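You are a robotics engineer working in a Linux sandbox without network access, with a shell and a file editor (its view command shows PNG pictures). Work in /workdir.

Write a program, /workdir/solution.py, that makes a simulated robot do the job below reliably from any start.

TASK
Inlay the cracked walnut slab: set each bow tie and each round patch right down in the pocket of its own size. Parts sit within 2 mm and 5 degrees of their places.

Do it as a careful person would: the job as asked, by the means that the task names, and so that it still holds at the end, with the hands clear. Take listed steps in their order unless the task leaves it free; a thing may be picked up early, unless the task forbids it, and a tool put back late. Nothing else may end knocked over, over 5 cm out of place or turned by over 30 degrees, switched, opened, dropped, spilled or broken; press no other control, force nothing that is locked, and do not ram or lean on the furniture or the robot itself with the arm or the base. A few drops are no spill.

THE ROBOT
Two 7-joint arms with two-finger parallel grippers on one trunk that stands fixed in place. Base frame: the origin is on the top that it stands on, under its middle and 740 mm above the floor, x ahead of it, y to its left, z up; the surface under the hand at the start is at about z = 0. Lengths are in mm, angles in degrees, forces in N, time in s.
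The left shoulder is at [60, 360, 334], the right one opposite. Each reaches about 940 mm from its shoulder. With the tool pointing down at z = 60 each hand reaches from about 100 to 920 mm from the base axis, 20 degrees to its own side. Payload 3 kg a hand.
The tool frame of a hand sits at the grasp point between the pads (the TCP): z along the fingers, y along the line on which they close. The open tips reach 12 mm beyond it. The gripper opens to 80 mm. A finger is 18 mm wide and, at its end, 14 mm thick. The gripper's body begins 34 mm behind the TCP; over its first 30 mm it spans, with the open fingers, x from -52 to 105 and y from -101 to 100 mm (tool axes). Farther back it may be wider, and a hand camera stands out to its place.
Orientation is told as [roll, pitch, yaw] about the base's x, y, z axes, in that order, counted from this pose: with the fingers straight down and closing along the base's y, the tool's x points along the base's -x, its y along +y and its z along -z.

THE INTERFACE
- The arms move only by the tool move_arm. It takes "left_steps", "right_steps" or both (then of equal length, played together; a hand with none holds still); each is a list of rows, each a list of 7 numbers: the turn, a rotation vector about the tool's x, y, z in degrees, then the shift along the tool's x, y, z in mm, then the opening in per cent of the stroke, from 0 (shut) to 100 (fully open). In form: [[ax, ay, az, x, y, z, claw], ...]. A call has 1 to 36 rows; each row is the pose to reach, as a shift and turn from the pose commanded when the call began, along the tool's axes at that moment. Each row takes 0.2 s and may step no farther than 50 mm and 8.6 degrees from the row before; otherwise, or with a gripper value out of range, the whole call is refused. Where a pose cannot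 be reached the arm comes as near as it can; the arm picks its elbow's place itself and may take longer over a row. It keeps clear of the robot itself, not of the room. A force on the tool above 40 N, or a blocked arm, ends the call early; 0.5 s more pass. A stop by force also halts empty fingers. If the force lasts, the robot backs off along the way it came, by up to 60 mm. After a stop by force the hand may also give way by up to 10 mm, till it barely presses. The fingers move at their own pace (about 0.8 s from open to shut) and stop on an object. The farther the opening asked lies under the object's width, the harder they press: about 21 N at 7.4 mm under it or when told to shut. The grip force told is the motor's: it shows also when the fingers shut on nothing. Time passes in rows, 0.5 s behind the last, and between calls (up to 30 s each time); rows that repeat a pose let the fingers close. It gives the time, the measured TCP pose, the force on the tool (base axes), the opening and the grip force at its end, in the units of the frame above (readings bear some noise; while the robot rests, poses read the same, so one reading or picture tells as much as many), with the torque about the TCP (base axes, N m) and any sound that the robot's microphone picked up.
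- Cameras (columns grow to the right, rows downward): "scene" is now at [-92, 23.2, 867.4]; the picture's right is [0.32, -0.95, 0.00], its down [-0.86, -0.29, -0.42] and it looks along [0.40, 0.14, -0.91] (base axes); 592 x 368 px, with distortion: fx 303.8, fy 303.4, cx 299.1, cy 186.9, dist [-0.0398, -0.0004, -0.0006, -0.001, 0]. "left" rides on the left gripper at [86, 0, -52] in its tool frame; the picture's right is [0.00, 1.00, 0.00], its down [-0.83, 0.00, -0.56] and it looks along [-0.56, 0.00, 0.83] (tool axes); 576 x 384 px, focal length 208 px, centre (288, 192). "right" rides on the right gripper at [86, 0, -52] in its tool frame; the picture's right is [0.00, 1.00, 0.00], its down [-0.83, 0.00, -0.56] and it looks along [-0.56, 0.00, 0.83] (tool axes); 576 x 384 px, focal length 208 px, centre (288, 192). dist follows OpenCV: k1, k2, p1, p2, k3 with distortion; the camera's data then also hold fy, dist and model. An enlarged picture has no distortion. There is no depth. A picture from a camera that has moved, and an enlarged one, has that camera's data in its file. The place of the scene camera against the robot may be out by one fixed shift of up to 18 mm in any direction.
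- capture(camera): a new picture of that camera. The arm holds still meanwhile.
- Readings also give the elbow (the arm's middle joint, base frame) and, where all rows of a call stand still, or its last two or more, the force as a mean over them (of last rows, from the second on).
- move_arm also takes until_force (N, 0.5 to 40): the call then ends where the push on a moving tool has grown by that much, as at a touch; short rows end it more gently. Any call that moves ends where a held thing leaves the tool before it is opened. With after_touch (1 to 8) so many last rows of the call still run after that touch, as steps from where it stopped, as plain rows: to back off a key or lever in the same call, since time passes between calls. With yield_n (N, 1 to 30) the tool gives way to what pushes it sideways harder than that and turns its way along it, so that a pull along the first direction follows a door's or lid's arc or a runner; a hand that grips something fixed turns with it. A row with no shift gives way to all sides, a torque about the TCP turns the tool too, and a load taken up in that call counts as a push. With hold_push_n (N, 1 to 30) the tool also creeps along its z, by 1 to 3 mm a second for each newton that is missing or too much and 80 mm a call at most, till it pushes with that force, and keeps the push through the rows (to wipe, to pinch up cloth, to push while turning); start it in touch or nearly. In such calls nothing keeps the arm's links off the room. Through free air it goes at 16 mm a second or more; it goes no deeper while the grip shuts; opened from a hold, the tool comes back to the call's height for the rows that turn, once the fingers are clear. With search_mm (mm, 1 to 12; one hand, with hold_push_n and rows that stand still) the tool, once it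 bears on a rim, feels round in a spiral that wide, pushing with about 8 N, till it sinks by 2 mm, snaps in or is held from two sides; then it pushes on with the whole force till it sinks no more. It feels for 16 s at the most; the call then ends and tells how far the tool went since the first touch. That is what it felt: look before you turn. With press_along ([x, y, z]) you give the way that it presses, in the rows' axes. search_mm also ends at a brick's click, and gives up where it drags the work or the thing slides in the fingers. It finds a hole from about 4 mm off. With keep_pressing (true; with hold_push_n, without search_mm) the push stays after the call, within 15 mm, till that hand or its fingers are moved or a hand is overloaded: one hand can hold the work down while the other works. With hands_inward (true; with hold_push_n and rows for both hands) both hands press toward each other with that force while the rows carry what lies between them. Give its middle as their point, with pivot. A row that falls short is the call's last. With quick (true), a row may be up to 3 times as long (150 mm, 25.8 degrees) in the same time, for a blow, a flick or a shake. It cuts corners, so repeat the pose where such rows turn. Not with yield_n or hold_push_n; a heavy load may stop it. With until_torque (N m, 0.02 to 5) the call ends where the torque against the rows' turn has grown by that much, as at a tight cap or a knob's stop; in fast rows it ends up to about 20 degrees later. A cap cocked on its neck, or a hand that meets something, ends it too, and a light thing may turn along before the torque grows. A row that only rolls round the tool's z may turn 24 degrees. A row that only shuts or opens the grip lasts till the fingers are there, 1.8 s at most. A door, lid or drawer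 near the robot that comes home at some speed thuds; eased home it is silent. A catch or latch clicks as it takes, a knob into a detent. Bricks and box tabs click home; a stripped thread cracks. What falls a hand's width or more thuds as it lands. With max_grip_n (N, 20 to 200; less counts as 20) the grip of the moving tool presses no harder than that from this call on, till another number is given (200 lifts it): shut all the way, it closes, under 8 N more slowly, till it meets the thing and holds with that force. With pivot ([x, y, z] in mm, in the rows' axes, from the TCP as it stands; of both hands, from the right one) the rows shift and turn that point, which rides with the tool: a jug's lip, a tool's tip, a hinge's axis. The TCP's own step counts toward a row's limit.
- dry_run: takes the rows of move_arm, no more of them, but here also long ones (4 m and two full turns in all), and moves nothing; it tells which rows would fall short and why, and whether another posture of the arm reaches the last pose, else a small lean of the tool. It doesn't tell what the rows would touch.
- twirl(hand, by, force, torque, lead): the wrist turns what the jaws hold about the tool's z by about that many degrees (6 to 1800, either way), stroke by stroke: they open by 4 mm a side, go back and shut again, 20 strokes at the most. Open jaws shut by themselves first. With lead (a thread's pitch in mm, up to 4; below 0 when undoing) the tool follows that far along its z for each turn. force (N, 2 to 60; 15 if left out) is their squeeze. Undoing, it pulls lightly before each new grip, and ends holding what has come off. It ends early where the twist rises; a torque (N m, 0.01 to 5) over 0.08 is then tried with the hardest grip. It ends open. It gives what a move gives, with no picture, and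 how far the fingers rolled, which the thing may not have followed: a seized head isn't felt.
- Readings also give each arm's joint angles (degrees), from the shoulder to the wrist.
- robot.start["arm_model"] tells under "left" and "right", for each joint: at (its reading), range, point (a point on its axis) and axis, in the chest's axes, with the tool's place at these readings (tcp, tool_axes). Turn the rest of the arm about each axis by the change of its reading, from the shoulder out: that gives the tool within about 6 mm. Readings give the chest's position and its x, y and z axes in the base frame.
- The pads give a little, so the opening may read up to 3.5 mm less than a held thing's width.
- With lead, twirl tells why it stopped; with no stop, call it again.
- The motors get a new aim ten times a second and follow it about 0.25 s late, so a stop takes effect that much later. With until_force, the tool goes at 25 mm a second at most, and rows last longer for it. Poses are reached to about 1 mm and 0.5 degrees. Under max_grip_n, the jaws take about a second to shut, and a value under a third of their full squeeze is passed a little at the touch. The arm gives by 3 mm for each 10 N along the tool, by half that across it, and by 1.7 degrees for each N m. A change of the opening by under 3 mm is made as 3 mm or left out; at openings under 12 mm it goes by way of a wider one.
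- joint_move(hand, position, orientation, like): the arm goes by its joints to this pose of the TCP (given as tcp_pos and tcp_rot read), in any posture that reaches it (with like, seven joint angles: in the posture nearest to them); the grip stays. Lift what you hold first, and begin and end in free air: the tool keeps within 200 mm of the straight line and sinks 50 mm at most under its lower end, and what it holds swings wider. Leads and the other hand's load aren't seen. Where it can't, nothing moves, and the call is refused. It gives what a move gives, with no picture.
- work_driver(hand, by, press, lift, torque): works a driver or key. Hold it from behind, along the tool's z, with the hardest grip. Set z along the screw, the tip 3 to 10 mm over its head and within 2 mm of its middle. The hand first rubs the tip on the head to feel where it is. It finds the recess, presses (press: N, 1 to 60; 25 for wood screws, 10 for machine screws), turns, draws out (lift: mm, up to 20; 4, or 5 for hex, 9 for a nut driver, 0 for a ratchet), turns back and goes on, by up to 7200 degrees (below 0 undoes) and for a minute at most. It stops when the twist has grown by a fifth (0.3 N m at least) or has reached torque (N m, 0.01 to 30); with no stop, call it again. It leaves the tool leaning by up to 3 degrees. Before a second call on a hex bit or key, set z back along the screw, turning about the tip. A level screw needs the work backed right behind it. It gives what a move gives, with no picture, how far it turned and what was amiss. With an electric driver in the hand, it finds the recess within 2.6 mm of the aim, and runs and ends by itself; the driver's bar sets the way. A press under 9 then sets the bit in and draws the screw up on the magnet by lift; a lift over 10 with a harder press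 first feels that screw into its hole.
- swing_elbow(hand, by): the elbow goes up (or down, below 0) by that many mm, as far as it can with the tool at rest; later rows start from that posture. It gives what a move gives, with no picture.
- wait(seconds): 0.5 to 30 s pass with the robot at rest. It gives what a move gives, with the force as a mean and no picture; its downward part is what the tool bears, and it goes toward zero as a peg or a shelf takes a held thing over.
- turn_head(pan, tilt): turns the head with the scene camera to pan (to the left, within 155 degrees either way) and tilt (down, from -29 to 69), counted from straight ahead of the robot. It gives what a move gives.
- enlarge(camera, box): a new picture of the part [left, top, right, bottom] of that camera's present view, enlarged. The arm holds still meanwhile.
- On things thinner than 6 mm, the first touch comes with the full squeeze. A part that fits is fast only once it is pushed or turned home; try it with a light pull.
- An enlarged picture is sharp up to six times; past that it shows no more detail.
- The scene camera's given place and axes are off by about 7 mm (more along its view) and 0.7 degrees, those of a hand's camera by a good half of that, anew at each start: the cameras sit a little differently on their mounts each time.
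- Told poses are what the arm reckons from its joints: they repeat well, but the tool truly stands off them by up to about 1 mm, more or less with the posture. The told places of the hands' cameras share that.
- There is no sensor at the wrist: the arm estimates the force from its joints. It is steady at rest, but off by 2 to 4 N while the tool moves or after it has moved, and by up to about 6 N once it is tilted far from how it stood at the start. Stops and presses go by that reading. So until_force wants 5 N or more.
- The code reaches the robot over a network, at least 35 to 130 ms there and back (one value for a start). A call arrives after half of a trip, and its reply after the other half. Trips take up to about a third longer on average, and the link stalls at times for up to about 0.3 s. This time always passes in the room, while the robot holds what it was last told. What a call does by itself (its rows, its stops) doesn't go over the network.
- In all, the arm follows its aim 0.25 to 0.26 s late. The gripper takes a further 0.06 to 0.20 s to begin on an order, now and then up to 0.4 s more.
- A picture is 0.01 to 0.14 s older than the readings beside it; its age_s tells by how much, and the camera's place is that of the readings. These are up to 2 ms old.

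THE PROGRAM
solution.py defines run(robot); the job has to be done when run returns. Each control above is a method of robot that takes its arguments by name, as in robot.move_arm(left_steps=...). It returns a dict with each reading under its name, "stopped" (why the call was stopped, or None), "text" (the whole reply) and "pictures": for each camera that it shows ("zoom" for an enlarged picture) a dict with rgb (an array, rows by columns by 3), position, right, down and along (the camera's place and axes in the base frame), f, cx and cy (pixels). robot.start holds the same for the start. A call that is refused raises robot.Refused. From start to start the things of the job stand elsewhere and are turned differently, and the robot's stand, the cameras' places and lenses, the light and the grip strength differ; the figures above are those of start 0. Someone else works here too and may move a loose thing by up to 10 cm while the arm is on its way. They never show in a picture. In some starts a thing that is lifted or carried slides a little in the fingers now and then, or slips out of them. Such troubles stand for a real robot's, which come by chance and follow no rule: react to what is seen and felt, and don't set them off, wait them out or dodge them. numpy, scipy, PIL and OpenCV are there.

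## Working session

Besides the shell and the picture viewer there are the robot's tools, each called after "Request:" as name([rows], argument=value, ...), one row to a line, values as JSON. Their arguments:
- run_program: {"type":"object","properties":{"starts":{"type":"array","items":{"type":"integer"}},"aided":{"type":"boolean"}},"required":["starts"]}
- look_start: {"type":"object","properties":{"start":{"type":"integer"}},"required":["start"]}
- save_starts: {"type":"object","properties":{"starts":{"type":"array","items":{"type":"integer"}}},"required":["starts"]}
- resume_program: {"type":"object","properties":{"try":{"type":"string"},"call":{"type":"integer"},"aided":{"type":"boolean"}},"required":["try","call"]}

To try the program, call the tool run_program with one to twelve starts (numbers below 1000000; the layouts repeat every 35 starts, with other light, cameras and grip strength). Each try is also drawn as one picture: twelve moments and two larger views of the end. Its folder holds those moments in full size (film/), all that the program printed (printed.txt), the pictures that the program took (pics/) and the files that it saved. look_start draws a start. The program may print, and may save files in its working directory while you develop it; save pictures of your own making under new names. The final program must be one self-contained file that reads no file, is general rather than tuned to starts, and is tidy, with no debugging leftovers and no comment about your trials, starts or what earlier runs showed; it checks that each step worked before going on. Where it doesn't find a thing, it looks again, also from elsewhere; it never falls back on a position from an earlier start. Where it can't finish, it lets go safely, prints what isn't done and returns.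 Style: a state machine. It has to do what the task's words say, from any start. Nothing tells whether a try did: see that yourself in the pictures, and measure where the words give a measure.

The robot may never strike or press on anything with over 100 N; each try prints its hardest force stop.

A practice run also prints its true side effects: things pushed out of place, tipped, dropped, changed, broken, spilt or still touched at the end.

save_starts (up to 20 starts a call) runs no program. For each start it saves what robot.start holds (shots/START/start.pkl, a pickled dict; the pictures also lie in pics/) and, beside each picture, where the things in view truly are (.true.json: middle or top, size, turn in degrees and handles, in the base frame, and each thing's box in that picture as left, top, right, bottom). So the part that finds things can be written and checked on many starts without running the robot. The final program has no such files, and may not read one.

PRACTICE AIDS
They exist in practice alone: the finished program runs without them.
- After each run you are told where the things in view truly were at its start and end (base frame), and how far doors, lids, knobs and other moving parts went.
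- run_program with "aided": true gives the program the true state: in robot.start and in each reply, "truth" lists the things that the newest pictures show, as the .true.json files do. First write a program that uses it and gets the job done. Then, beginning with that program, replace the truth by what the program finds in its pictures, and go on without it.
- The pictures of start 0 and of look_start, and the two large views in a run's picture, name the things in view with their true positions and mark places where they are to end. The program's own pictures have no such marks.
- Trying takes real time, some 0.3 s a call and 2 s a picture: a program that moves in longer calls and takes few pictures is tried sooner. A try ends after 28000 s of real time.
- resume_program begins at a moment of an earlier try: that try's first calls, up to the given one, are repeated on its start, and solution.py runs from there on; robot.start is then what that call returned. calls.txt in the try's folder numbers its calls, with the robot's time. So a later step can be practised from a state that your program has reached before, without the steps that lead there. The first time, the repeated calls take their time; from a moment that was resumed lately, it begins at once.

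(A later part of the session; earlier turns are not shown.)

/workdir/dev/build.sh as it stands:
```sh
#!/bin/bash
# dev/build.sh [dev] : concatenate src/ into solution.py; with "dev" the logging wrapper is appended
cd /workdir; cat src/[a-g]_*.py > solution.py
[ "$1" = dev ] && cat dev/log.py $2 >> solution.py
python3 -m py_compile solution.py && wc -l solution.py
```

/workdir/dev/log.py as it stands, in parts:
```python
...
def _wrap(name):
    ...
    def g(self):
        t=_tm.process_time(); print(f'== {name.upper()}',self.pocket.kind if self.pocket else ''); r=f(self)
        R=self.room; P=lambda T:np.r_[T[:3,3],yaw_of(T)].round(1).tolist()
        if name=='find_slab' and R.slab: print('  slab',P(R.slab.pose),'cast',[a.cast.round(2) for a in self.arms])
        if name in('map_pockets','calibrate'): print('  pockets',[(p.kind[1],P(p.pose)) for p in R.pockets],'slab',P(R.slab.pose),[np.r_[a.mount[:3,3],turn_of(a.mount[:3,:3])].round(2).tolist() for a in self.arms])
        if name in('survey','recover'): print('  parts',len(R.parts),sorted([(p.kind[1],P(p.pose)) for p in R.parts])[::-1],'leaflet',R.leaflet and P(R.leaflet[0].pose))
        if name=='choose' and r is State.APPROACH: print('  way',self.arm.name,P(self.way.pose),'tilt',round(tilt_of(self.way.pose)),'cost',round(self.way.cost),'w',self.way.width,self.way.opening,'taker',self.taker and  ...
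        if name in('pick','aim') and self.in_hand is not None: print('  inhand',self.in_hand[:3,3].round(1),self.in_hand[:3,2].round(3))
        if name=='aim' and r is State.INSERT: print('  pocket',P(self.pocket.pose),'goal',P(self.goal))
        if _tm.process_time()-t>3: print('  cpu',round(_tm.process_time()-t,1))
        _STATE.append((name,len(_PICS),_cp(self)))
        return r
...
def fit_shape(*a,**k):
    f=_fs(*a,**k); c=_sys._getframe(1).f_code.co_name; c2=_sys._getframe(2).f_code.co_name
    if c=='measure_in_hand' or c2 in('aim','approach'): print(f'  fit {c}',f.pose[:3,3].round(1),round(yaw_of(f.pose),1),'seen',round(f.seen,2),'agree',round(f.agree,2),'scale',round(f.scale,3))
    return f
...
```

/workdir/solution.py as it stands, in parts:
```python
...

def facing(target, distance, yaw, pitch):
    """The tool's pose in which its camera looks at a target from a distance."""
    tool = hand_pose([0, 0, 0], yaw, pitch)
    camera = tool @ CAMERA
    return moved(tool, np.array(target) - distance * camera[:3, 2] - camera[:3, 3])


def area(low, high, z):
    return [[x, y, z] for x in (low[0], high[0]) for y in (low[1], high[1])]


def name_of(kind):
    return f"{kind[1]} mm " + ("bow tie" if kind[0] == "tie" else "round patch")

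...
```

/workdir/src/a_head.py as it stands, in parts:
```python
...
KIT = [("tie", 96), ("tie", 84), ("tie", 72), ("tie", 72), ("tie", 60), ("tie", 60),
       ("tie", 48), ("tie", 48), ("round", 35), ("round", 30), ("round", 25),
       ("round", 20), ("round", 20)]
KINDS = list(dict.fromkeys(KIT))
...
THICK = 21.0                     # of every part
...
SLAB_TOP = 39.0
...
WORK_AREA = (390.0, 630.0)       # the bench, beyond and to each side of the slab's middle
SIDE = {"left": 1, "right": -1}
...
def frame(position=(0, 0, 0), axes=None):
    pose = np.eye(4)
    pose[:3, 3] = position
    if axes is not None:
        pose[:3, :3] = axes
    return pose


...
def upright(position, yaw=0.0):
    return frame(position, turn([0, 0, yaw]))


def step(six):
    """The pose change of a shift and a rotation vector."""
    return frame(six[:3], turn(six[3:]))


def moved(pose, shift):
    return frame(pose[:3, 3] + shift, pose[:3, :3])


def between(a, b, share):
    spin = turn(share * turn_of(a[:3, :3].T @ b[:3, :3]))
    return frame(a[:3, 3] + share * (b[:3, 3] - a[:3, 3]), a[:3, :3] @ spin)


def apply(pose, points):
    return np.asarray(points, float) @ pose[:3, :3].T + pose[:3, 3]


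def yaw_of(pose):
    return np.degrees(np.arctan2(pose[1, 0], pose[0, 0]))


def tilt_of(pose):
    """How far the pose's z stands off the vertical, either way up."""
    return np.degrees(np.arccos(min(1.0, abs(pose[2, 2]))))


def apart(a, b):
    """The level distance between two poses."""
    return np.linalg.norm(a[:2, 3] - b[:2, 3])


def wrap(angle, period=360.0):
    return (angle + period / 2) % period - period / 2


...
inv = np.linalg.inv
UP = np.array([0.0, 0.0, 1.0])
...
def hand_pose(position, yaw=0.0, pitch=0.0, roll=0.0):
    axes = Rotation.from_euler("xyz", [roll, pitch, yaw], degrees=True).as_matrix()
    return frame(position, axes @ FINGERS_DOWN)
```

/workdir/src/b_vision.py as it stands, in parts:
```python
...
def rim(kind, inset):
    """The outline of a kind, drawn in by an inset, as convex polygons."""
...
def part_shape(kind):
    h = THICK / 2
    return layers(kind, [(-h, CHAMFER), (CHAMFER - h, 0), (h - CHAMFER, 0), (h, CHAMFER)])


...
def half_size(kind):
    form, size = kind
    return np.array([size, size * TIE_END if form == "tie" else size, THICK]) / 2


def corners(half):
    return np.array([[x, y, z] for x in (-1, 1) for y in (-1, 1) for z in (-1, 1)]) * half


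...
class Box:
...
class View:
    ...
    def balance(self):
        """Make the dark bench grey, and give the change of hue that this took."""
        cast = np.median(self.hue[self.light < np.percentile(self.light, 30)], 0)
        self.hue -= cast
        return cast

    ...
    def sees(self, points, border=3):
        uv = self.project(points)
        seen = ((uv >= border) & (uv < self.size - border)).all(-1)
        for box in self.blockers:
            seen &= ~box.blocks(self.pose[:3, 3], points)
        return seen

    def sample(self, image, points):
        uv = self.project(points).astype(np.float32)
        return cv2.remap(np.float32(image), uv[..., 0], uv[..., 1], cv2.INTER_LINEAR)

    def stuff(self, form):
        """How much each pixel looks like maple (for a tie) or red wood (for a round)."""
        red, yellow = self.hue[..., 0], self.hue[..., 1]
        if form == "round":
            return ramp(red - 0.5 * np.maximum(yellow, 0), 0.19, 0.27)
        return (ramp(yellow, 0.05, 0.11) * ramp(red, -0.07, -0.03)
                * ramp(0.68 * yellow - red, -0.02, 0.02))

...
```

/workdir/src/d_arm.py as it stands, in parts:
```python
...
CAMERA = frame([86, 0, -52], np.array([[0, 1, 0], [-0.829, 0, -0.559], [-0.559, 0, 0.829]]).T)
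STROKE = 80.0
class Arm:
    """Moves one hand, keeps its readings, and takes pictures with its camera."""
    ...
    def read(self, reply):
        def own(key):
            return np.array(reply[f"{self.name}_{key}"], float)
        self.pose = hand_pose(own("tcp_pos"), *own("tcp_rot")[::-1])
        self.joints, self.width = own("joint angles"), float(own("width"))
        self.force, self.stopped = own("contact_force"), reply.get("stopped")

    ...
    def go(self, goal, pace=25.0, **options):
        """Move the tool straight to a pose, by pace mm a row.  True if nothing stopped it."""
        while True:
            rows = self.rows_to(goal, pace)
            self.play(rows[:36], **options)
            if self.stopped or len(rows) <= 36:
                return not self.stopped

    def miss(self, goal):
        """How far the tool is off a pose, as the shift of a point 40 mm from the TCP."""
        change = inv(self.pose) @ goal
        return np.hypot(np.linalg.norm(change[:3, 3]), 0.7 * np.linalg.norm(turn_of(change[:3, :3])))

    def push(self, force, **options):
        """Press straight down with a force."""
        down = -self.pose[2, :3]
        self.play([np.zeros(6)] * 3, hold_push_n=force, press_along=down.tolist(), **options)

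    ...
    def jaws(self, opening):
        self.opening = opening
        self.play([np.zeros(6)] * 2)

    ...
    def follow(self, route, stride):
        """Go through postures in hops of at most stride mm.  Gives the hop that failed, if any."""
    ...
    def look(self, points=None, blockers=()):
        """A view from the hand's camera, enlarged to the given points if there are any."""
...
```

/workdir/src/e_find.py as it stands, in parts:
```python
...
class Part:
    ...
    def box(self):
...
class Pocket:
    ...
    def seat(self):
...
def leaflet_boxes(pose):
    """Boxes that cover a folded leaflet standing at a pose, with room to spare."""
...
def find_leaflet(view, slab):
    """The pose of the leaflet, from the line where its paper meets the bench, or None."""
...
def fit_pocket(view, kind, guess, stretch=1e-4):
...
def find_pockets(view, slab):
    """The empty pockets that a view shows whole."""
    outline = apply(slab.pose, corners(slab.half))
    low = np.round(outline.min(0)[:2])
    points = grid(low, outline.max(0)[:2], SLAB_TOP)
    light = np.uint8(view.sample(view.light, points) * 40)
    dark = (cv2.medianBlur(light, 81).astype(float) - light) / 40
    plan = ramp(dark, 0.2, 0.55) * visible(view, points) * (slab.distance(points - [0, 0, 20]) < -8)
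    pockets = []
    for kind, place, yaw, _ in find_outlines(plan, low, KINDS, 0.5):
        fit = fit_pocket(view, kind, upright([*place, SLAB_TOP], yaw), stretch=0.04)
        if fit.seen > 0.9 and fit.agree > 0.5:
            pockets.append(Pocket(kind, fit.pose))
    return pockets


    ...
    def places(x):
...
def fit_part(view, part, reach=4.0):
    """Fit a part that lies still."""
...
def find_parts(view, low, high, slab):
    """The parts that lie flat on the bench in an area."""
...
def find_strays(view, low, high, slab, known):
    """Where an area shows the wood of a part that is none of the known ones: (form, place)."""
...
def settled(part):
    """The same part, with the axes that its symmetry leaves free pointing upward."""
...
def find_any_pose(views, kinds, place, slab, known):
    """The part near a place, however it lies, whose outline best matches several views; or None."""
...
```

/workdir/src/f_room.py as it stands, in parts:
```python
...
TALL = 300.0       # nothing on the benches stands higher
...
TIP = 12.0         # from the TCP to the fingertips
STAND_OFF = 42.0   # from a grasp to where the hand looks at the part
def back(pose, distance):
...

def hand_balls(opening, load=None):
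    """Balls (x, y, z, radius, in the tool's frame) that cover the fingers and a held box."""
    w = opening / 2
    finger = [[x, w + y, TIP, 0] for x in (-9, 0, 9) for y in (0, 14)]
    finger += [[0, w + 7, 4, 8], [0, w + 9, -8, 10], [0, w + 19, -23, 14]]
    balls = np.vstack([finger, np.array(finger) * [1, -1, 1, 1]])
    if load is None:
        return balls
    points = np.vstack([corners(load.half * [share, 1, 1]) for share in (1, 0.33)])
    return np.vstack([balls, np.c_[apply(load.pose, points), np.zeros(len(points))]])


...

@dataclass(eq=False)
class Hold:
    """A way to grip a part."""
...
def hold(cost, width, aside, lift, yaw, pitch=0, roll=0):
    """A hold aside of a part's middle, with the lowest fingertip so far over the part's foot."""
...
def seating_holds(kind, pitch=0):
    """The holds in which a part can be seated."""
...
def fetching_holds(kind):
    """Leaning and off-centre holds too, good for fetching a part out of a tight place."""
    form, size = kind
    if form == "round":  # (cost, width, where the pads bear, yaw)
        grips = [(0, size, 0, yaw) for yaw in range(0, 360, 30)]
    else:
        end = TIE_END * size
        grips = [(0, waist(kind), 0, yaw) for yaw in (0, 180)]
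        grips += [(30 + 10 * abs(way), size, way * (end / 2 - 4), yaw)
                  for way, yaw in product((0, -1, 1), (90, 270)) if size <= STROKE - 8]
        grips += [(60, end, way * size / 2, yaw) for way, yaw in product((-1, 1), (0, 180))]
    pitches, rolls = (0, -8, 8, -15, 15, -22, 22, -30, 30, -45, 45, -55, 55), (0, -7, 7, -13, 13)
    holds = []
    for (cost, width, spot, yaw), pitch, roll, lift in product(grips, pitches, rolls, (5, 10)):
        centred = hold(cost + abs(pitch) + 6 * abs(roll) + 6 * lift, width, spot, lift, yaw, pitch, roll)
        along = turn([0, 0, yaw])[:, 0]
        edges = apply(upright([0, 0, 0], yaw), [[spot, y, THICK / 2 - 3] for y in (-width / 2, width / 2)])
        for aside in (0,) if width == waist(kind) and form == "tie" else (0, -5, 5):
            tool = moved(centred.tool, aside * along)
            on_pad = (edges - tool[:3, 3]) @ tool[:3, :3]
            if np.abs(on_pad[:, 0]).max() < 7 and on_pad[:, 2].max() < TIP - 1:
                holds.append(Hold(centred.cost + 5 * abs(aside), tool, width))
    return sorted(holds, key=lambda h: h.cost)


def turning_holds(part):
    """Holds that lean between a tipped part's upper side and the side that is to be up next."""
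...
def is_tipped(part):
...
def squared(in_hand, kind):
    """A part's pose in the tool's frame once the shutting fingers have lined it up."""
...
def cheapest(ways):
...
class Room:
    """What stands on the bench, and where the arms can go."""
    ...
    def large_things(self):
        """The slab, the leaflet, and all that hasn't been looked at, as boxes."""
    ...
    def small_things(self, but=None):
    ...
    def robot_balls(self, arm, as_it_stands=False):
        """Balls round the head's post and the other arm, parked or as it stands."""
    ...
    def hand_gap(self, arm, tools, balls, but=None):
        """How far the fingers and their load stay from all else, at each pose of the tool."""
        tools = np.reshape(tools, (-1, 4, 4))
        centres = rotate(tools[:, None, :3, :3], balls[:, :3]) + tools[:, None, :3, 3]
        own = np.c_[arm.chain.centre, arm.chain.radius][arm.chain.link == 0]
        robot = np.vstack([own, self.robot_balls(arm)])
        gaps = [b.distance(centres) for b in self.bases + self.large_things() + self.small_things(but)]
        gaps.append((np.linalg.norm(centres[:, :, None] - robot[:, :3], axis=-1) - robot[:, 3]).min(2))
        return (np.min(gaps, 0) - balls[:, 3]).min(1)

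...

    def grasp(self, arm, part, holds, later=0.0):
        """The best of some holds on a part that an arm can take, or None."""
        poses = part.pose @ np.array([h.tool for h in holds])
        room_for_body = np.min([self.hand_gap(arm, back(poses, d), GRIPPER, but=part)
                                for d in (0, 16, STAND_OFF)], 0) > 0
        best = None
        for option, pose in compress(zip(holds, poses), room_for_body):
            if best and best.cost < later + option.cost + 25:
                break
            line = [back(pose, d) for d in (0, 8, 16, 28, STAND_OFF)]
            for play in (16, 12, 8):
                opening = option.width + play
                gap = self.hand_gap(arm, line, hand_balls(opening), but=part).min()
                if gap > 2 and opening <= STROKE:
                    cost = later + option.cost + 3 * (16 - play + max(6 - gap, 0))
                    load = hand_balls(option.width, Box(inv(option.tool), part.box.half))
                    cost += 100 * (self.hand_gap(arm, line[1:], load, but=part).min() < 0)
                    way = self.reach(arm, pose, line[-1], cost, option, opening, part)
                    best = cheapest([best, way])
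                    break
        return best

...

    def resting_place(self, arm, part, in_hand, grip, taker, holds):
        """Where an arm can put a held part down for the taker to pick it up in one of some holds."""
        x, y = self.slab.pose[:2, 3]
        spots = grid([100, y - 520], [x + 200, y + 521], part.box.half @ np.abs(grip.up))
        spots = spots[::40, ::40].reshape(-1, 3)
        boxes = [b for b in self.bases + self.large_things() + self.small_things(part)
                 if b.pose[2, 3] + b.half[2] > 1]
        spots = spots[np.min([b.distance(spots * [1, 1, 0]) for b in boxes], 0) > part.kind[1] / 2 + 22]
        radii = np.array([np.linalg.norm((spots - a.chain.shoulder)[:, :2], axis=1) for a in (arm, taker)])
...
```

```bash
cd /workdir; python3 - <<'EOF'
import re
p='src/f_room.py'; s=open(p).read()
s=s.replace('''def hand_balls(opening, load=None):''','''def facing(target, distance, yaw, pitch):
    """The tool's pose in which its camera looks at a target from a distance."""
    tool = hand_pose([0, 0, 0], yaw, pitch)
    camera = tool @ CAMERA
    return moved(tool, np.array(target) - distance * camera[:3, 2] - camera[:3, 3])


def ball_gap(points, balls):
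    """How far each point lies outside some balls (x, y, z, radius)."""
    return (np.linalg.norm(points[..., None, :] - balls[:, :3], axis=-1) - balls[:, 3]).min(-1)


def hand_balls(opening, load=None):''')
s=s.replace('''        robot = np.vstack([own, self.robot_balls(arm)])
        gaps = [b.distance(centres) for b in self.bases + self.large_things() + self.small_things(but)]
        gaps.append((np.linalg.norm(centres[:, :, None] - robot[:, :3], axis=-1) - robot[:, 3]).min(2))
''','''        gaps = [b.distance(centres) for b in self.bases + self.large_things() + self.small_things(but)]
        gaps.append(ball_gap(centres, np.vstack([own, self.robot_balls(arm)])))
''')
s=s.replace('''    def grasp(self, arm, part, holds, later=0.0):''','''    def lookouts(self, place, distance):
        """Reaches from which a hand's camera sees a place; dearer if something is in the way."""
        found = []
        for arm, yaw, pitch in product(self.arms, range(0, 360, 45), (0, 30)):
            pose = facing(place, distance, yaw, pitch)
            posture, cost = self.posture(arm, [pose])
            if posture is not None:
                sight = np.linspace((pose @ CAMERA)[:3, 3], place + 25 * UP, 15)
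                own = np.c_[arm.chain.place(posture)[0][0], arm.chain.radius][arm.chain.link <= 5]
                gaps = [b.distance(sight) for b in self.bases + self.large_things()]
                gaps.append(ball_gap(sight, np.vstack([own, self.robot_balls(arm)])))
                found.append(Reach(arm, pose, pose, posture, cost + 10 * max(5 - np.min(gaps), 0)))
        return found

    def grasp(self, arm, part, holds, later=0.0):''')
s=s.replace('''    def resting_place(self''','''    def seatings(self, pocket):
        """The ways to set a well gripped part into a pocket, each with its holds, best first."""
        found = []
        for arm, pitch in product(self.arms, (0, 15, -15) if pocket.kind[0] == "round" else (0,)):
            holds = seating_holds(pocket.kind, pitch)
            way = self.insertion(arm, pocket, inv(holds[0].tool), holds[0].width)
            if way:
                way.cost += holds[0].cost
                found.append((way, holds))
        return sorted(found, key=lambda seating: seating[0].cost)

    def resting_place(self''')
s=s.replace('''@dataclass
class Reach:''','''@dataclass(eq=False)
class Reach:''')
s=s.replace("product(grips, pitches, rolls, (5, 10)):","product(grips, pitches, rolls, (5, 10, 14)):")
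open(p,'w').write(s)
p='src/e_find.py'; s=open(p).read()
s=s.replace('''        if fit.seen > 0.9 and fit.agree > 0.5:
            pockets.append(Pocket(kind, fit.pose))
    return pockets
''','''        if fit.seen > 0.9 and fit.agree > 0.5 and sum(p.kind == kind for p in pockets) < KIT.count(kind):
            pockets.append(Pocket(kind, fit.pose))
    return pockets
''')
open(p,'w').write(s)
EOF
cat > src/g_job.py <<'EOF'
# ------------------------------------------------------------------ the job

class State(Enum):
    RISE = auto()
    FIND_SLAB = auto()
    MAP_POCKETS = auto()
    CALIBRATE = auto()
    SURVEY = auto()
    CHOOSE = auto()
    EXAMINE = auto()
    CHECK_SLAB = auto()
    APPROACH = auto()
    PICK = auto()
    SET_DOWN = auto()
    RECOVER = auto()
    CARRY = auto()
    AIM = auto()
    INSERT = auto()
    PRESS = auto()
    INSPECT = auto()
    FINISH = auto()


MOST_FAILURES = 8  # for one pocket in one round
MOST_SURVEYS = 4   # for one missing part
MOST_ROUNDS = 3    # over all the pockets
MOST_STATES = 700


def area(low, high, z):
    return [[x, y, z] for x in (low[0], high[0]) for y in (low[1], high[1])]


def name_of(kind):
    return f"{kind[1]} mm " + ("bow tie" if kind[0] == "tie" else "round patch")


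class Job:
    """The state machine.  Each state's method does its step and names the next state."""

    def __init__(self, robot):
        self.arms = [Arm(robot, name) for name in SIDE]
        self.room = Room(self.arms)
        self.arm = self.arms[0]  # the one at work
        self.pocket = None       # the one being filled
        self.part = None         # the one meant for it
        self.way = None          # the Reach to that part
        self.taker = None        # the arm and holds for seating it, if it needs a new grip first
        self.in_hand = None      # the held part's pose in the tool's frame
        self.goal = None         # the tool's pose with that part seated
        self.dismissed = []      # places that were examined in vain
        self.slab_in_doubt = False
        self.surveys = 0
        self.rounds = 0

    def run(self):
        state = State.RISE
        try:
            for _ in range(MOST_STATES):
                if state is State.FINISH:
                    break
                state = getattr(self, state.name.lower())()
        except Exception as error:
            print(f"Stopped in {state.name}: {error!r}")
        self.finish()

    def setback(self, why, state):
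        """Count a failure against the pocket in hand and go on to a state that mends it."""
        print(f"{name_of(self.pocket.kind)}: {why}")
        self.pocket.failures += 1
        return state

    # -------------------------------------------------------------- getting about

    def holding(self):
        return self.in_hand is not None and self.arm.width > self.way.hold.width - 6

    def travel(self, arm, posture):
        """Take an arm to a posture, with the other one parked.  True if it got there."""
        other = self.room.other(arm)
        if posture is not arm.parked and np.abs(other.joints - other.parked).max() > 15:
            self.travel(other, other.parked)
        loaded = arm is self.arm and self.in_hand is not None
        load = Box(self.in_hand, half_size(self.part.kind)) if loaded else None
        for attempt in range(4):
            route = self.room.route(arm, posture, hand_balls(arm.width, load))
            if route is None:
                if attempt or arm.pose[2, 3] > 150:
                    return False
                arm.go(moved(arm.pose, 40 * UP), until_force=15)
                continue
            failed = arm.follow(route, 90 if loaded else 260)
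            if failed is None:
                return True
            bumped = arm.stopped
            arm.rest()
            if loaded and not self.holding():
                return False
            self.room.barred.append((arm, failed))
            if bumped:
                arm.go(moved(arm.pose, 25 * UP), until_force=15)
        return False

    def let_go(self):
        """Lower the held part straight down until it bears, and leave it there."""
        arm, self.in_hand = self.arm, None
        arm.go(moved(arm.pose, (TIP - arm.pose[2, 3]) * UP), 5, until_force=6)
        arm.jaws(min(arm.width + 14, STROKE))
        arm.go(back(arm.pose, STAND_OFF), until_force=15)

    # -------------------------------------------------------------- looking

    def hidden_by(self):
        """What may stand between a camera and a loose part."""
        seated = [Box(p.pose, half_size(p.kind) + 2) for p in self.room.seated()]
        return seated + (self.room.leaflet or [])

    def view_from(self, arm, pose, points=None):
        """A view with the empty hand at a pose, or None if it can't go there."""
        posture = self.room.posture(arm, [pose])[0]
        if posture is None or not self.travel(arm, posture):
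            return None
        if arm.opening < STROKE:
            arm.jaws(STROKE)
        return arm.look(points, self.hidden_by())

    def overview(self, arm, shift=(0, 0, 0), enlarged=True):
        """A view of the whole slab from above."""
        slab = self.room.slab
        pose = hand_pose(slab.pose[:3, 3] * [1, 1, 0] + [40, 0, 335] + shift, 0, 22)
        outline = apply(slab.pose, corners(slab.half * [1.04, 0.9, 1])[1::2])
        return self.view_from(arm, pose, outline if enlarged else None)

    def views_of(self, place, distance, half, count):
        """So many views of a square round a place: one from above, then from all sides."""
        lookouts, views = self.room.lookouts(place, distance), []

        def rank(way):
            along = (way.pose @ CAMERA)[:3, 2]
            new = min((np.linalg.norm(along - v.pose[:3, 2]) for v in views), default=-along[2])
            return way.cost + 30 * (way.arm is not self.arm) - 500 * new
        while lookouts and len(views) < count:
            way = min(lookouts, key=rank)
            lookouts.remove(way)
            view = self.view_from(way.arm, way.pose, area(place - half, place + half, place[2]))
            if view:
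                views.append(view)
                self.arm = way.arm
        return views

    def note_parts(self, view, low, high):
        """Bring the lists of loose parts and of strays up to date within an area."""
        room = self.room
        found = find_parts(view, low, high, room.slab)

        def stays(part):
            place = part.pose[:3, 3]
            inside = ((place[:2] > np.add(low, 55)) & (place[:2] < np.subtract(high, 55))).all()
            shown = inside and view.sees(apply(part.pose, corners(part.box.half))).all()
            there = part.examined and view.sample(view.stuff(part.kind[0]), place[None, None]) > 0.5
            return (there or not shown) and all(apart(part.pose, new.pose) > 15 for new in found)
        room.parts = [p for p in room.parts if stays(p)] + found
        room.strays = [s for s in room.strays if all(p.box.distance(s[1]) > 8 for p in found)]
        for form, place in find_strays(view, low, high, room.slab, room.seated() + room.parts):
            noted = self.dismissed + [p for f, p in room.strays if f == form]
            if all(np.linalg.norm((place - p)[:2]) > 30 for p in noted):
                room.strays.append((form, place))

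    def missing(self, form):
        """The kinds of a form of which a part is neither seated nor known to lie anywhere."""
        known = [p.kind for p in self.room.seated() + self.room.parts]
        return [k for k in KINDS if k[0] == form and known.count(k) < KIT.count(k)]

    # -------------------------------------------------------------- learning the scene

    def rise(self):
        for arm in self.arms:
            arm.go(moved(arm.pose, max(TALL + 70 - arm.pose[2, 3], 0) * UP), 45)
        for arm in self.arms:
            self.travel(arm, arm.parked)
        return State.FIND_SLAB

    def find_slab(self):
        for x, y, pitch in ((380, 200, 25), (430, 100, 30), (370, 280, 10)):
            views = []
            for arm in self.arms:
                view = self.view_from(arm, hand_pose([x, arm.side * y, TALL + 50], 0, pitch))
                if view:
                    arm.cast = arm.cast + view.balance()
                    views.append(view)
            self.room.slab = find_slab(views)
            if self.room.slab:
                return State.MAP_POCKETS
        print("The slab is not in sight.")
        return State.FINISH

    def map_pockets(self):
        room = self.room
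        for shift, arm in product(((0, 0, 0), (30, 50, 0), (-20, -50, 0)), self.arms[::-1]):
            view = self.overview(arm, shift)
            found = find_pockets(view, room.slab) if view else []
            if len(found) > len(room.pockets):
                room.pockets = sorted(found, key=lambda p: KINDS.index(p.kind))
            if len(room.pockets) == len(KIT):
                break
        if len(room.pockets) < 4:
            print("The pockets are not in sight.")
            return State.FINISH
        return State.CALIBRATE

    def calibrate(self):
        """Find how each camera sits on its hand, from the pockets seen from several sides."""
        slab, pockets = self.room.slab, self.room.pockets
        x, y = slab.pose[:2, 3]
        stations = ((-80, 0, 30), (0, -65, 22), (0, 0, 5), (0, 65, 22), (80, 0, 30))
        for arm in self.arms[::-1]:
            views = [self.overview(arm)]
            middle = np.array([x - 20, np.clip(arm.side * 10, y - 110, y + 110), SLAB_TOP])
            for distance in (250, 330):
                for aside, yaw, pitch in stations:
                    target = middle + [0, aside, 0]
                    shown = area(target - [80, 130, 0], target + [120, 130, 0], SLAB_TOP)
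                    views.append(self.view_from(arm, facing(target, distance, yaw, pitch), shown))
                views = list(filter(None, views))
                for _ in range(2):
                    sightings = [find_pockets(view, slab) for view in views]
                    arm.mount, places, misfit = calibrate(views, sightings, pockets)
                    for view in views:
                        view.pose = view.told @ arm.mount
                    for pocket, place in zip(pockets, places):
                        pocket.pose = frame(place, pocket.pose[:3, :3])
                if misfit < 0.4 and sum(len(s) > 2 for s in sightings) >= 5:
                    break
            else:
                print(f"The {arm.name} camera's views don't agree.")
                return State.FINISH
            self.room.slab = find_slab(views[:1]) or slab
        return State.SURVEY

    def survey(self):
        """Look over the whole bench, each time from other places."""
        room = self.room
        x, y = room.slab.pose[:2, 3]
        ahead, aside = ((0, 0), (40, 90), (-10, -90), (80, 30))[self.surveys % 4]
        self.surveys += 1
        middle = self.arms[int(y > 0)]
        strips = [(middle, y - 250, y + 250), (self.arms[0], y + 130, y + WORK_AREA[1]),
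                  (self.arms[1], y - WORK_AREA[1], y - 130)]
        for arm, y0, y1 in sorted(strips, key=lambda strip: strip[0] is not middle):
            for hand_x, pitch, x0, x1 in ((x + 100, 12, 260, x + 330), (350, 30, -20, 380)):
                pose = hand_pose([hand_x + ahead, (y0 + y1) / 2 + aside, TALL + 40], 0, pitch)
                view = self.view_from(arm, pose, area((x0, y0), (x1, y1), 0))
                if view and not room.leaflet:
                    leaflet = find_leaflet(arm.look(), room.slab)
                    room.leaflet = None if leaflet is None else leaflet_boxes(leaflet)
                    view.blockers += room.leaflet or []
                if view:
                    self.note_parts(view, (x0, y0), (x1, y1))
                    self.arm = arm
        if not room.leaflet and self.surveys < MOST_SURVEYS:
            return State.SURVEY
        return State.CHOOSE

    def examine(self):
        """Find out from several sides what a stray is and how it lies."""
        room = self.room
        form, place = room.strays[0]
        views = self.views_of(place, 240, 80, 4)
        room.strays.pop(0)
        known = room.seated() + room.parts
        part = len(views) > 1 and find_any_pose(views, self.missing(form), place, room.slab, known)
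        if not part:
            self.dismissed.append(place)
            return State.CHOOSE
        for pocket in room.pockets:
            home = np.linalg.norm((pocket.seat - part.pose)[:3, 3]) < 5 and tilt_of(part.pose) < 12
            if home and pocket.kind == part.kind and pocket.failures < MOST_FAILURES:
                for way, _ in room.seatings(pocket):
                    if self.travel(way.arm, way.posture) and way.arm.go(moved(way.pose, 30 * UP)):
                        self.arm, self.pocket, self.part = way.arm, pocket, part
                        return State.PRESS
        room.parts.append(part)
        return State.CHOOSE

    def check_slab(self):
        """Find the slab and its pockets anew, and see whether anything lies on it."""
        room, self.slab_in_doubt = self.room, False
        view = self.overview(self.arm, enlarged=False)
        slab = view and find_slab([view])
        if slab and apart(slab.pose, room.slab.pose) > 6:
            spin = wrap(yaw_of(slab.pose) - yaw_of(room.slab.pose), 180)
            slab.pose = upright(slab.pose[:3, 3], yaw_of(room.slab.pose) + spin)
            for pocket in room.pockets:
                pocket.pose = slab.pose @ inv(room.slab.pose) @ pocket.pose
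            room.slab = slab
        view = self.overview(self.arm)
        if view:
            for seen, pocket in product(find_pockets(view, room.slab), room.pockets):
                if seen.kind == pocket.kind and apart(seen.pose, pocket.pose) < 22:
                    pocket.pose = seen.pose
            outline = apply(room.slab.pose, corners(room.slab.half))[:, :2]
            self.note_parts(view, outline.min(0), outline.max(0))
        return State.CHOOSE

    # -------------------------------------------------------------- fetching a part

    def choose(self):
        """Take the next empty pocket, and decide which arm fetches which part for it."""
        room = self.room
        if self.slab_in_doubt:
            return State.CHECK_SLAB
        room.strays = [stray for stray in room.strays if self.missing(stray[0])]
        if room.strays:
            return State.EXAMINE
        empty = [p for p in room.pockets if not p.filled and p.failures < MOST_FAILURES]
        if not empty:
            return State.INSPECT
        self.pocket = empty[0]
        parts = [p for p in room.parts if p.kind == self.pocket.kind]
        if not parts and self.surveys < MOST_SURVEYS:
            return State.SURVEY
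        self.way, self.taker = self.plan(parts)
        if not self.way:
            self.pocket.failures, self.surveys = MOST_FAILURES, 1
            return self.setback("out of reach" if parts else "not found", State.CHOOSE)
        self.arm, self.part = self.way.arm, self.way.part
        return State.APPROACH

    def plan(self, parts):
        """The best way to grip one of some parts, and the taker if that grip can't seat it."""
        room, best = self.room, None
        seatings = room.seatings(self.pocket)
        for (insertion, holds), part in product(seatings, parts):
            later = insertion.cost + 15 * (insertion.arm is not self.arm)
            if not is_tipped(part) and (not best or best.cost > later + holds[0].cost):
                best = cheapest([best, room.grasp(insertion.arm, part, holds, later)])
        if best or not seatings:
            return best, None
        for arm, part in product(self.arms, parts):
            holds = turning_holds(part) if is_tipped(part) else fetching_holds(part.kind)
            best = cheapest([best, room.grasp(arm, part, holds)])
        return best, (seatings[0][0].arm, seatings[0][1])

    def approach(self):
        """Hover over the part and make sure that it still lies there."""
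        arm, way, part = self.arm, self.way, self.part
        if not self.travel(arm, way.posture):
            self.room.failed.append(way)
            return self.setback("no way to it", State.CHOOSE)
        arm.jaws(way.opening)
        view = arm.look(apply(part.pose, corners(part.box.half + 12)), self.hidden_by())
        fit = fit_part(view, part, reach=6)
        if fit.seen < 0.2:
            return State.PICK
        if fit.agree < (0.3 if part.examined else 0.5):
            self.room.failed.append(way)
            return self.setback("no longer where it was", State.RECOVER)
        before, part.pose = part.pose, fit.pose
        if apart(before, part.pose) > 4:
            return self.setback("has shifted", State.CHOOSE)
        way.pose, way.start = (part.pose @ inv(before) @ pose for pose in (way.pose, way.start))
        return State.PICK

    def pick(self):
        arm, way, part = self.arm, self.way, self.part
        if arm.go(between(way.start, way.pose, 0.4), until_force=10):
            arm.go(way.pose, until_force=10)
        gripped = False
        if arm.miss(way.pose) < 3:
            arm.jaws(0)
            gripped = abs(arm.width - way.hold.width) < 5
        if not gripped:
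            arm.jaws(way.opening)
            arm.go(way.start)
            self.room.failed.append(way)
            return self.setback("no grip on it", State.RECOVER)
        self.in_hand = squared(inv(arm.pose) @ part.pose, part.kind)
        self.room.parts.remove(part)
        arm.go(way.start, 15)
        seen = self.holding() and self.measure_in_hand()
        if not self.holding():
            return self.slipped()
        return State.CARRY if seen and not self.taker else State.SET_DOWN

    def slipped(self):
        self.part.pose, self.in_hand = self.arm.pose @ self.in_hand, None
        return self.setback("slipped out of the fingers", State.RECOVER)

    def measure_in_hand(self):
        """See how the part sits between the fingers.  True if it was seen well."""
        arm, kind = self.arm, self.part.kind
        view = arm.look(apply(arm.pose @ self.in_hand, corners(half_size(kind) + 9)))
        mask = view.stuff(kind[0])
        slack = [3, 2, 3, 3, 6, 3 if kind[0] == "tie" else 0]
        for lean, reach in ((0, 4), (0, 9), (-15, 6), (15, 6)):
            guess = arm.pose @ step([0, 0, 0, 0, lean, 0]) @ self.in_hand
            fit = fit_shape(view, mask, part_shape(kind), guess, slack, reach)
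            if fit.seen > 0.25 and fit.agree > 0.65:
                self.in_hand = inv(arm.pose) @ fit.pose
                return True
        return False

    def set_down(self):
        """Put the held part on a free spot of the bench, to be gripped anew."""
        room, arm, part, grip = self.room, self.arm, self.part, self.way.hold
        part.pose = arm.pose @ self.in_hand
        taker = self.taker or (arm, seating_holds(part.kind))
        way = None
        for _ in range(4):
            option = room.resting_place(arm, part, self.in_hand, grip, *taker)
            if option is None or self.travel(arm, option.posture):
                way = option
                break
            if not self.holding():
                return self.slipped()
            room.failed.append(option)
        if way is None:
            self.let_go()
            return self.setback("no better place to put it down", State.RECOVER)
        rest = way.pose @ self.in_hand
        seen = self.measure_in_hand()
        down = rest @ inv(self.in_hand)
        if self.holding() and arm.go(moved(down, 12 * UP), until_force=10):
            arm.go(moved(down, -4 * UP), 3, until_force=6)
        arm.rest()
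        if not self.holding():
            return self.slipped()
        self.in_hand = None
        arm.jaws(min(grip.width + 16, STROKE))
        arm.go(back(arm.pose, 20))
        arm.go(way.start)
        if seen or self.taker:
            room.parts.append(settled(Part(part.kind, rest, examined=tilt_of(rest) > 3)))
        else:
            room.strays.append((part.kind[0], rest[:3, 3]))
        self.pocket.failures += 1
        return State.CHOOSE

    def recover(self):
        """The part isn't where it should be: look round the place where it last was."""
        room, part = self.room, self.part
        place = part.pose[:3, 3] * [1, 1, 0]
        place[2] = THICK / 2 + SLAB_TOP * (room.slab.distance(place + 20 * UP) < 0)
        self.dismissed = []
        view = next(iter(self.views_of(place, 320, 180, 1)), None)
        mistaken = part in room.parts
        if mistaken:
            room.parts.remove(part)
        if view:
            self.note_parts(view, place[:2] - 180, place[:2] + 180)
        for twin in [p for p in room.parts if mistaken and apart(p.pose, part.pose) < 5]:
            room.parts.remove(twin)
            room.strays.append((twin.kind[0], twin.pose[:3, 3]))
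        return State.CHOOSE

    # -------------------------------------------------------------- seating it

    def carry(self):
        way = self.room.insertion(self.arm, self.pocket, self.in_hand, self.way.hold.width)
        if way is None:
            return self.setback("this grip doesn't reach the pocket", State.SET_DOWN)
        if self.travel(self.arm, way.posture):
            return State.AIM
        if not self.holding():
            return self.slipped()
        self.room.failed.append(way)
        return self.setback("no way to the pocket", State.SET_DOWN)

    def aim(self):
        """See the held part and its pocket from the same place."""
        arm, pocket, kind = self.arm, self.pocket, self.pocket.kind
        seen = self.measure_in_hand()
        if not seen:
            arm.rest()
        if not self.holding():
            return self.slipped()
        tips = apply(inv(self.in_hand), hand_balls(arm.width)[:, :3])[:, 2].min() + THICK / 2
        if not seen or tips < 6:
            return self.setback("sits badly in the fingers", State.SET_DOWN)
        held = arm.pose @ self.in_hand
        view = arm.look(apply(pocket.pose, corners(half_size(kind) * [1, 1, 0] + [9, 9, 0])),
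                        [Box(held, half_size(kind) + 1), *self.hidden_by()])
        fit = fit_pocket(view, kind, pocket.pose)
        if fit.seen < 0.25 or fit.agree < 0.55:
            self.slab_in_doubt = True
            return self.setback("its pocket is not in sight", State.SET_DOWN)
        pocket.pose = upright([*fit.pose[:2, 3], SLAB_TOP], yaw_of(fit.pose))
        spin = yaw_of(held) - yaw_of(pocket.pose)
        if kind[0] == "tie":
            spin -= wrap(spin, 180)
        self.goal = pocket.seat @ upright([0, 0, 0], spin) @ inv(self.in_hand)
        return State.INSERT

    def insert(self):
        """Lower the part until it touches, and feel it into the pocket if it bears on the rim."""
        arm, goal = self.arm, self.goal

        def height():
            return arm.pose[2, 3] - goal[2, 3]
        if arm.go(moved(goal, 30 * UP)) and arm.go(moved(goal, 18 * UP)):
            arm.go(moved(goal, -3 * UP), 4, until_force=7)
            if self.holding() and height() < 15 and apart(arm.pose, goal) < 3:
                arm.push(14, **({"search_mm": 3.5} if height() > 4 else {}))
        arm.rest()
        if self.holding() and height() < 5.5 and apart(arm.pose, goal) < 4:
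            self.part.pose, self.in_hand = self.pocket.seat, None
            arm.jaws(arm.width + 10)
            arm.go(moved(arm.pose, 26 * UP), 13)
            return State.PRESS
        if self.holding():
            arm.go(moved(arm.pose, 30 * UP), 10)
        if not self.holding():
            return self.slipped()
        again = State.SET_DOWN if self.pocket.failures % 3 == 2 else State.CARRY
        return self.setback("didn't go in", again)

    def press(self):
        """Press the part home with the shut fingertips, and feel how high it stands."""
        room, arm, pocket = self.room, self.arm, self.pocket
        arm.jaws(0)
        tips = apply(frame(axes=arm.pose[:3, :3]), hand_balls(0)[:, :3])
        lowest = tips[tips[:, 2] < tips[:, 2].min() + 2].mean(0)
        touch = frame(pocket.seat[:3, 3] + THICK / 2 * UP - lowest, arm.pose[:3, :3])
        arm.go(moved(touch, -4 * UP), 3, until_force=8)
        felt = bool(arm.stopped)
        if felt:
            arm.push(18)
        proud = arm.pose[2, 3] - touch[2, 3]
        arm.go(moved(arm.pose, 32 * UP))
        if not felt or abs(proud) > 1.8:
            return self.setback(f"stands {proud:.1f} mm off its seat", State.RECOVER)
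        pocket.filled, self.surveys, room.failed, room.barred = True, 1, [], []
        return State.CHOOSE

    # -------------------------------------------------------------- the end

    def inspect(self):
        """Look over the slab, and go round again if a pocket is still empty."""
        room = self.room
        self.rounds += 1
        view = self.overview(self.arm, enlarged=False)
        for pocket in room.pockets if view else []:
            top = [[[x * pocket.kind[1], 0, THICK / 2] for x in (-0.3, -0.2, 0.2, 0.3)]]
            if view.sample(view.stuff(pocket.kind[0]), apply(pocket.seat, top)).mean() < 0.4:
                pocket.filled = False
        if all(p.filled for p in room.pockets) or self.rounds == MOST_ROUNDS:
            return State.FINISH
        for pocket in room.pockets:
            pocket.failures = 0
        self.dismissed, self.surveys, room.failed, room.barred = [], self.rounds, [], []
        return State.SURVEY

    def finish(self):
        """Let go of anything still held, clear the hands away, and say what isn't done."""
        if self.in_hand is not None:
            self.let_go()
        for arm in self.arms:
            if arm.pose[2, 3] < TALL:
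                self.travel(arm, arm.parked)
        left = list(KIT)
        for part in self.room.seated():
            left.remove(part.kind)
        print("Not seated: " + ", ".join(map(name_of, left)) if left else "All parts are seated.")


def run(robot):
    Job(robot).run()
EOF
python3 - <<'EOF'
p='/workdir/dev/log.py'; s=open(p).read()
s=s.replace("self.way.width,self.way.opening","round(self.way.hold.width,1),round(self.way.opening,1)")
s=s.replace("t=_tm.process_time(); print(f'== {name.upper()}',self.pocket.kind if self.pocket else ''); r=f(self)",
"""t=_tm.process_time(); print(f'== {name.upper()}',self.pocket.kind if self.pocket else '')
        try: r=f(self)
        except Exception:
            import traceback; print('TRACE',traceback.format_exc()); raise""")
s=s.replace("if name in('survey','recover'): print('  parts',len(R.parts),sorted([(p.kind[1],P(p.pose)) for p in R.parts])[::-1],'leaflet',R.leaflet and P(R.leaflet[0].pose))",
"if name in('survey','recover','examine','check_slab'): print('  strays',[(f,p.round().tolist()) for f,p in R.strays],'leaflet',R.leaflet and P(R.leaflet[0].pose)); print('  parts',len(R.parts),sorted([(p.kind[1],P(p.pose)+([round(tilt_of(p.pose))] if p.examined else [])) for p in R.parts])[::-1])")
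open(p,'w').write(s)
EOF
dev/build.sh dev
```

```text
1863 solution.py
```

```bash
cd /workdir; (python3 dev/p1.py "range(0,18)" > tmp/p1a.txt 2>&1 &) ; python3 dev/p1.py "range(18,35)" > tmp/p1b.txt 2>&1; sleep 20; cat tmp/p1a.txt tmp/p1b.txt
```

```text
0 13  [l122 t8 w60 462,475 52/22 r] lt0:44+143/21 12s
1 12  - lt0:104+143/21 rt0:161+2/12 9s
2 13  rt0:105+140/12 rt0:39+141/11 rt0:1+168/12 rt15:121+148/22 11s
3 13  [r143 t23 w17 108,46 52/11 l] [l71 t0 w60 393,139 33/22 l] [r187 t45 w23 91,-489 32/23 l] rt0:49+140/11 rt0:31+168/11 rt15:113+148/22 21s
4 13  [r107 t22 w17 218,293 25/22 r] [l86 t15 w14 147,-246 60/12 l] lt0:132+1/12 15s
5 11  - lt0:36+143/31 - 7s
6 13  lt0:132+56/11 lt0:97+143/21 [l108 t22 w30 150,-254 12/12 r] 11s
7 13  [r113 t30 w17 201,283 53/33 r] [l162 t8 w60 175,-274 23/11 l] 15s
8 12  [l104 t22 w14 555,152 60/22 l] [r345 t56 w23 190,-357 71/13 l] - rt0:1+142/12 rt0:2+144/12 15s
9 12  - rt0:8+142/11 7s
10 12  [l77 t15 w14 151,-30 107/11 r] lt0:35+143/11 rt0:134+2/22 - 8s
11 13  [r134 t15 w17 80,77 54/22 l] [r88 t0 w72 543,-466 19/14 l] [r164 t45 w23 157,-470 29/13 l] rt0:16+140/11 rt0:0+164/12 rt15:92+148/12 18s
12 11  - [l102 t8 w60 453,483 45/22 r] lt0:26+143/31 - 7s
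13 13  rt0:150+140/13 rt0:34+141/11 rt0:9+160/11 rt15:121+149/11 7s
14 13  [l198 t55 w17 223,378 83/12 r] [r89 t8 w16 563,-228 17/11 r] [l87 t8 w14 195,-270 58/11 r] lt0:102+141/12 16s
15 13  [r170 t55 w14 84,-491 57/14 l] rt0:41+141/11 rt0:1+168/12 rt15:120+149/11 10s
16 11  - [l101 t7 w16 465,-143 5/11 r] lt0:102+143/21 - 8s
17 12  - lt0:25+142/11 rt0:145+2/22 7s
18 13  [r150 t45 w14 99,-503 16/13 l] rt0:39+141/11 rt0:101+168/12 rt15:171+148/13 14s
19 13  [l126 t45 w17 186,470 34/13 r] [l75 t8 w14 137,-192 35/11 r] [l98 t22 w14 405,455 53/55 r] lt15:126+121/21 32s
20 11  [r86 t8 w16 552,-345 59/22 l] - - rt0:1+142/21 lt0:151+72/22 9s
21 12  [r162 t22 w32 164,267 53/21 r] [l152 t15 w16 246,371 43/21 l] [l110 t30 w14 201,-277 63/22 r] lt0:93+141/21 [l138 t30 w30 120,-246 95/22 r] - 32s
22 13  [l139 t15 w17 254,380 92/12 r] rt0:141+3/12 [l117 t8 w60 465,370 62/12 r] [r97 t0 w48 526,-188 45/22 l] lt0:96+141/21 21s
23 13  [r198 t45 w23 132,-474 47/23 l] rt0:47+141/11 rt0:15+168/11 rt15:139+148/12 12s
24 13  lt0:163+50/22 lt0:94+143/21 rt0:155+2/11 7s
25 13  [r87 t8 w17 177,245 54/11 r] [l169 t30 w23 172,-284 54/23 l] rt0:132+4/21 12s
26 12  [l241 t45 w32 204,388 341/1X r] lt0:93+141/21 - 14s
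27 11  - lt0:39+143/11 - 5s
28 12  - rt0:1+142/11 lt0:145+72/12 5s
29 13  [r104 t30 w17 115,19 26/22 l] [r232 t15 w60 117,-492 31/23 l] rt0:38+141/11 rt0:1+164/12 rt15:94+149/11 15s
30 13  [l100 t22 w17 111,5 69/12 l] [l64 t0 w60 407,147 57/21 l] [r180 t8 w23 159,-501 25/22 l] rt0:5+141/11 rt0:16+168/11 rt15:134+148/12 27s
31 13  [l139 t45 w17 214,398 64/12 r] lt0:96+140/21 lt15:130+4/11 12s
32 11  - - rt0:22+143/11 rt15:97+79/11 6s
33 12  - lt0:94+142/21 rt0:160+2/12 7s
34 13  [r78 t15 w17 123,21 13/12 l] [r161 t55 w14 90,-497 46/24 l] rt0:100+141/11 rt0:10+160/12 rt15:119+148/12 16s
```

Request:
run_program(starts=[4,3,26])

```text
start 4: the program ran to its end; ended at 1021 s after 695 calls; force stops 0; side effects: none; picture: runs/017_start4/film.png
truly, at the start (base frame, mm): maple bow tie middle [313.0, -355.0, 11.0], turned -84.0 degrees; maple bow tie middle [218.0, 293.0, 11.0], turned -75.0 degrees; maple bow tie middle [379.0, 295.0, 11.0], turned -94.0 degrees; maple bow tie middle [440.0, -404.0, 11.0], turned -83.0 degrees; maple bow tie middle [147.0, -246.0, 11.0], turned -93.0 degrees; maple bow tie middle [516.0, 304.0, 11.0], turned -76.0 degrees; maple bow tie middle [286.0, 284.0, 11.0], turned -93.0 degrees; maple bow tie middle [387.0, -359.0, 11.0], turned -84.0 degrees; round red patch middle [328.0, 345.0, 11.0], turned -93.0 degrees; round red patch middle [299.0, -477.0, 11.0], turned 139.0 degrees; round red patch middle [434.0, -324.0, 11.0], turned 24.0 degrees; round red patch middle [466.0, 308.0, 11.0], turned 66.0 degrees; round red patch middle [249.0, 386.0, 11.0], turned -24.0 degrees; leaflet middle [659.0, 35.0, 133.0], turned -88.0 degrees; cracked walnut slab middle [360.0, -40.0, 21.0], turned -90.0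 degrees
truly, at the end (base frame, mm): maple bow tie middle [354.0, 157.0, 40.0], turned 4.0 degrees; maple bow tie middle [366.0, 98.0, 40.0], turned -8.0 degrees; maple bow tie middle [369.0, 42.0, 40.0], turned 7.0 degrees; maple bow tie middle [374.0, -12.0, 40.0], turned 175.0 degrees; maple bow tie middle [389.0, -118.0, 40.0], turned 168.0 degrees; maple bow tie middle [387.0, -66.0, 40.0], turned -170.0 degrees; maple bow tie middle [384.0, -168.0, 40.0], turned 8.0 degrees; maple bow tie middle [386.0, -216.0, 40.0], turned 165.0 degrees; round red patch middle [282.0, 90.0, 40.0], turned -3.0 degrees; round red patch middle [434.0, -175.0, 40.0], turned -131.0 degrees; round red patch middle [292.0, -90.0, 40.0], turned 6.0 degrees; round red patch middle [290.0, -230.0, 40.0], turned -176.0 degrees; round red patch middle [443.0, 65.0, 40.0], turned -114.0 degrees; cracked walnut slab middle [360.0, -40.0, 21.0], turned -90.0 degrees; leaflet middle [659.0, 35.0, 133.0], turned -88.0 degrees

start 3: the program ran to its end; ended at 925 s after 664 calls; force stops 0; side effects: none; picture: runs/017_start3/film.png
truly, at the start (base frame, mm): maple bow tie middle [280.0, -529.0, 11.0], turned -102.0 degrees; maple bow tie middle [108.0, 46.0, 11.0], turned -79.0 degrees; maple bow tie middle [334.0, 122.0, 11.0], turned -77.0 degrees; maple bow tie middle [405.0, -519.0, 11.0], turned -116.0 degrees; maple bow tie middle [393.0, 139.0, 11.0], turned -111.0 degrees; maple bow tie middle [283.0, 152.0, 11.0], turned -89.0 degrees; maple bow tie middle [340.0, -492.0, 11.0], turned -80.0 degrees; round red patch middle [194.0, 150.0, 11.0], turned -73.0 degrees; round red patch middle [278.0, -617.0, 11.0], turned 26.0 degrees; round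 red patch middle [421.0, 216.0, 11.0], turned 73.0 degrees; round red patch middle [127.0, 160.0, 11.0], turned 126.0 degrees; leaflet middle [593.0, -110.0, 133.0], turned -83.0 degrees; cracked walnut slab middle [310.0, -190.0, 21.0], turned -90.0 degrees
truly, at the end (base frame, mm): maple bow tie middle [304.0, 7.0, 40.0], turned -176.0 degrees; maple bow tie middle [316.0, -52.0, 40.0], turned -8.0 degrees; maple bow tie middle [324.0, -162.0, 40.0], turned 175.0 degrees; maple bow tie middle [319.0, -108.0, 40.0], turned -173.0 degrees; maple bow tie middle [91.0, -489.0, 11.0], turned -115.0 degrees; maple bow tie middle [337.0, -216.0, 40.0], turned 10.0 degrees; maple bow tie middle [336.0, -366.0, 40.0], turned -15.0 degrees; maple bow tie middle [334.0, -318.0, 40.0], turned -172.0 degrees; round red patch middle [232.0, -60.0, 40.0], turned -73.0 degrees; round red patch middle [384.0, -325.0, 40.0], turned 172.0 degrees; round red patch middle [242.0, -240.0, 40.0], turned 27.0 degrees; round red patch middle [240.0, -380.0, 40.0], turned 135.0 degrees; round red patch middle [393.0, -85.0, 40.0], turned 96.0 degrees; cracked walnut slab middle [310.0, -190.0, 21.0], turned -90.0 degrees; leaflet middle [593.0, -110.0, 133.0], turned -83.0 degrees; foot holder middle [457.0, 760.0, 11.0], turned -90.0 degrees

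start 26: the program ran to its end; ended at 1579 s after 1124 calls; force stops 0; side effects: none; picture: runs/017_start26/film.png
truly, at the start (base frame, mm): maple bow tie middle [327.0, -256.0, 11.0], turned -109.0 degrees; maple bow tie middle [204.0, 388.0, 11.0], turned -96.0 degrees; maple bow tie middle [380.0, 391.0, 11.0], turned -74.0 degrees; maple bow tie middle [519.0, -257.0, 11.0], turned -74.0 degrees; maple bow tie middle [210.0, -243.0, 11.0], turned -107.0 degrees; maple bow tie middle [469.0, 402.0, 11.0], turned -87.0 degrees; maple bow tie middle [280.0, 382.0, 11.0], turned -79.0 degrees; maple bow tie middle [445.0, -278.0, 11.0], turned -61.0 degrees; round red patch middle [284.0, 477.0, 11.0], turned -83.0 degrees; round red patch middle [249.0, -334.0, 11.0], turned -38.0 degrees; round red patch middle [332.0, -363.0, 11.0], turned 37.0 degrees; round red patch middle [518.0, 370.0, 11.0], turned 30.0 degrees; leaflet middle [652.0, 33.0, 133.0], turned -85.0 degrees; cracked walnut slab middle [360.0, 60.0, 21.0], turned -90.0 degrees
truly, at the end (base frame, mm): maple bow tie middle [354.0, 257.0, 40.0], turned 4.0 degrees; maple bow tie middle [366.0, 198.0, 40.0], turned 172.0 degrees; maple bow tie middle [401.0, 225.0, 56.0], turned -138.0 degrees; maple bow tie middle [374.0, 88.0, 40.0], turned 175.0 degrees; maple bow tie middle [387.0, 34.0, 40.0], turned -170.0 degrees; maple bow tie middle [388.0, -18.0, 40.0], turned -12.0 degrees; maple bow tie middle [384.0, -68.0, 40.0], turned -172.0 degrees; maple bow tie middle [386.0, -116.0, 40.0], turned 165.0 degrees; round red patch middle [282.0, 190.0, 40.0], turned 158.0 degrees; round red patch middle [434.0, -75.0, 40.0], turned 84.0 degrees; round red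 patch middle [292.0, 10.0, 40.0], turned 7.0 degrees; round red patch middle [290.0, -130.0, 40.0], turned -30.0 degrees; round red patch middle [443.0, 165.0, 40.0], turned 21.0 degrees; cracked walnut slab middle [360.0, 60.0, 21.0], turned -90.0 degrees; leaflet middle [652.0, 33.0, 133.0], turned -85.0 degrees
```

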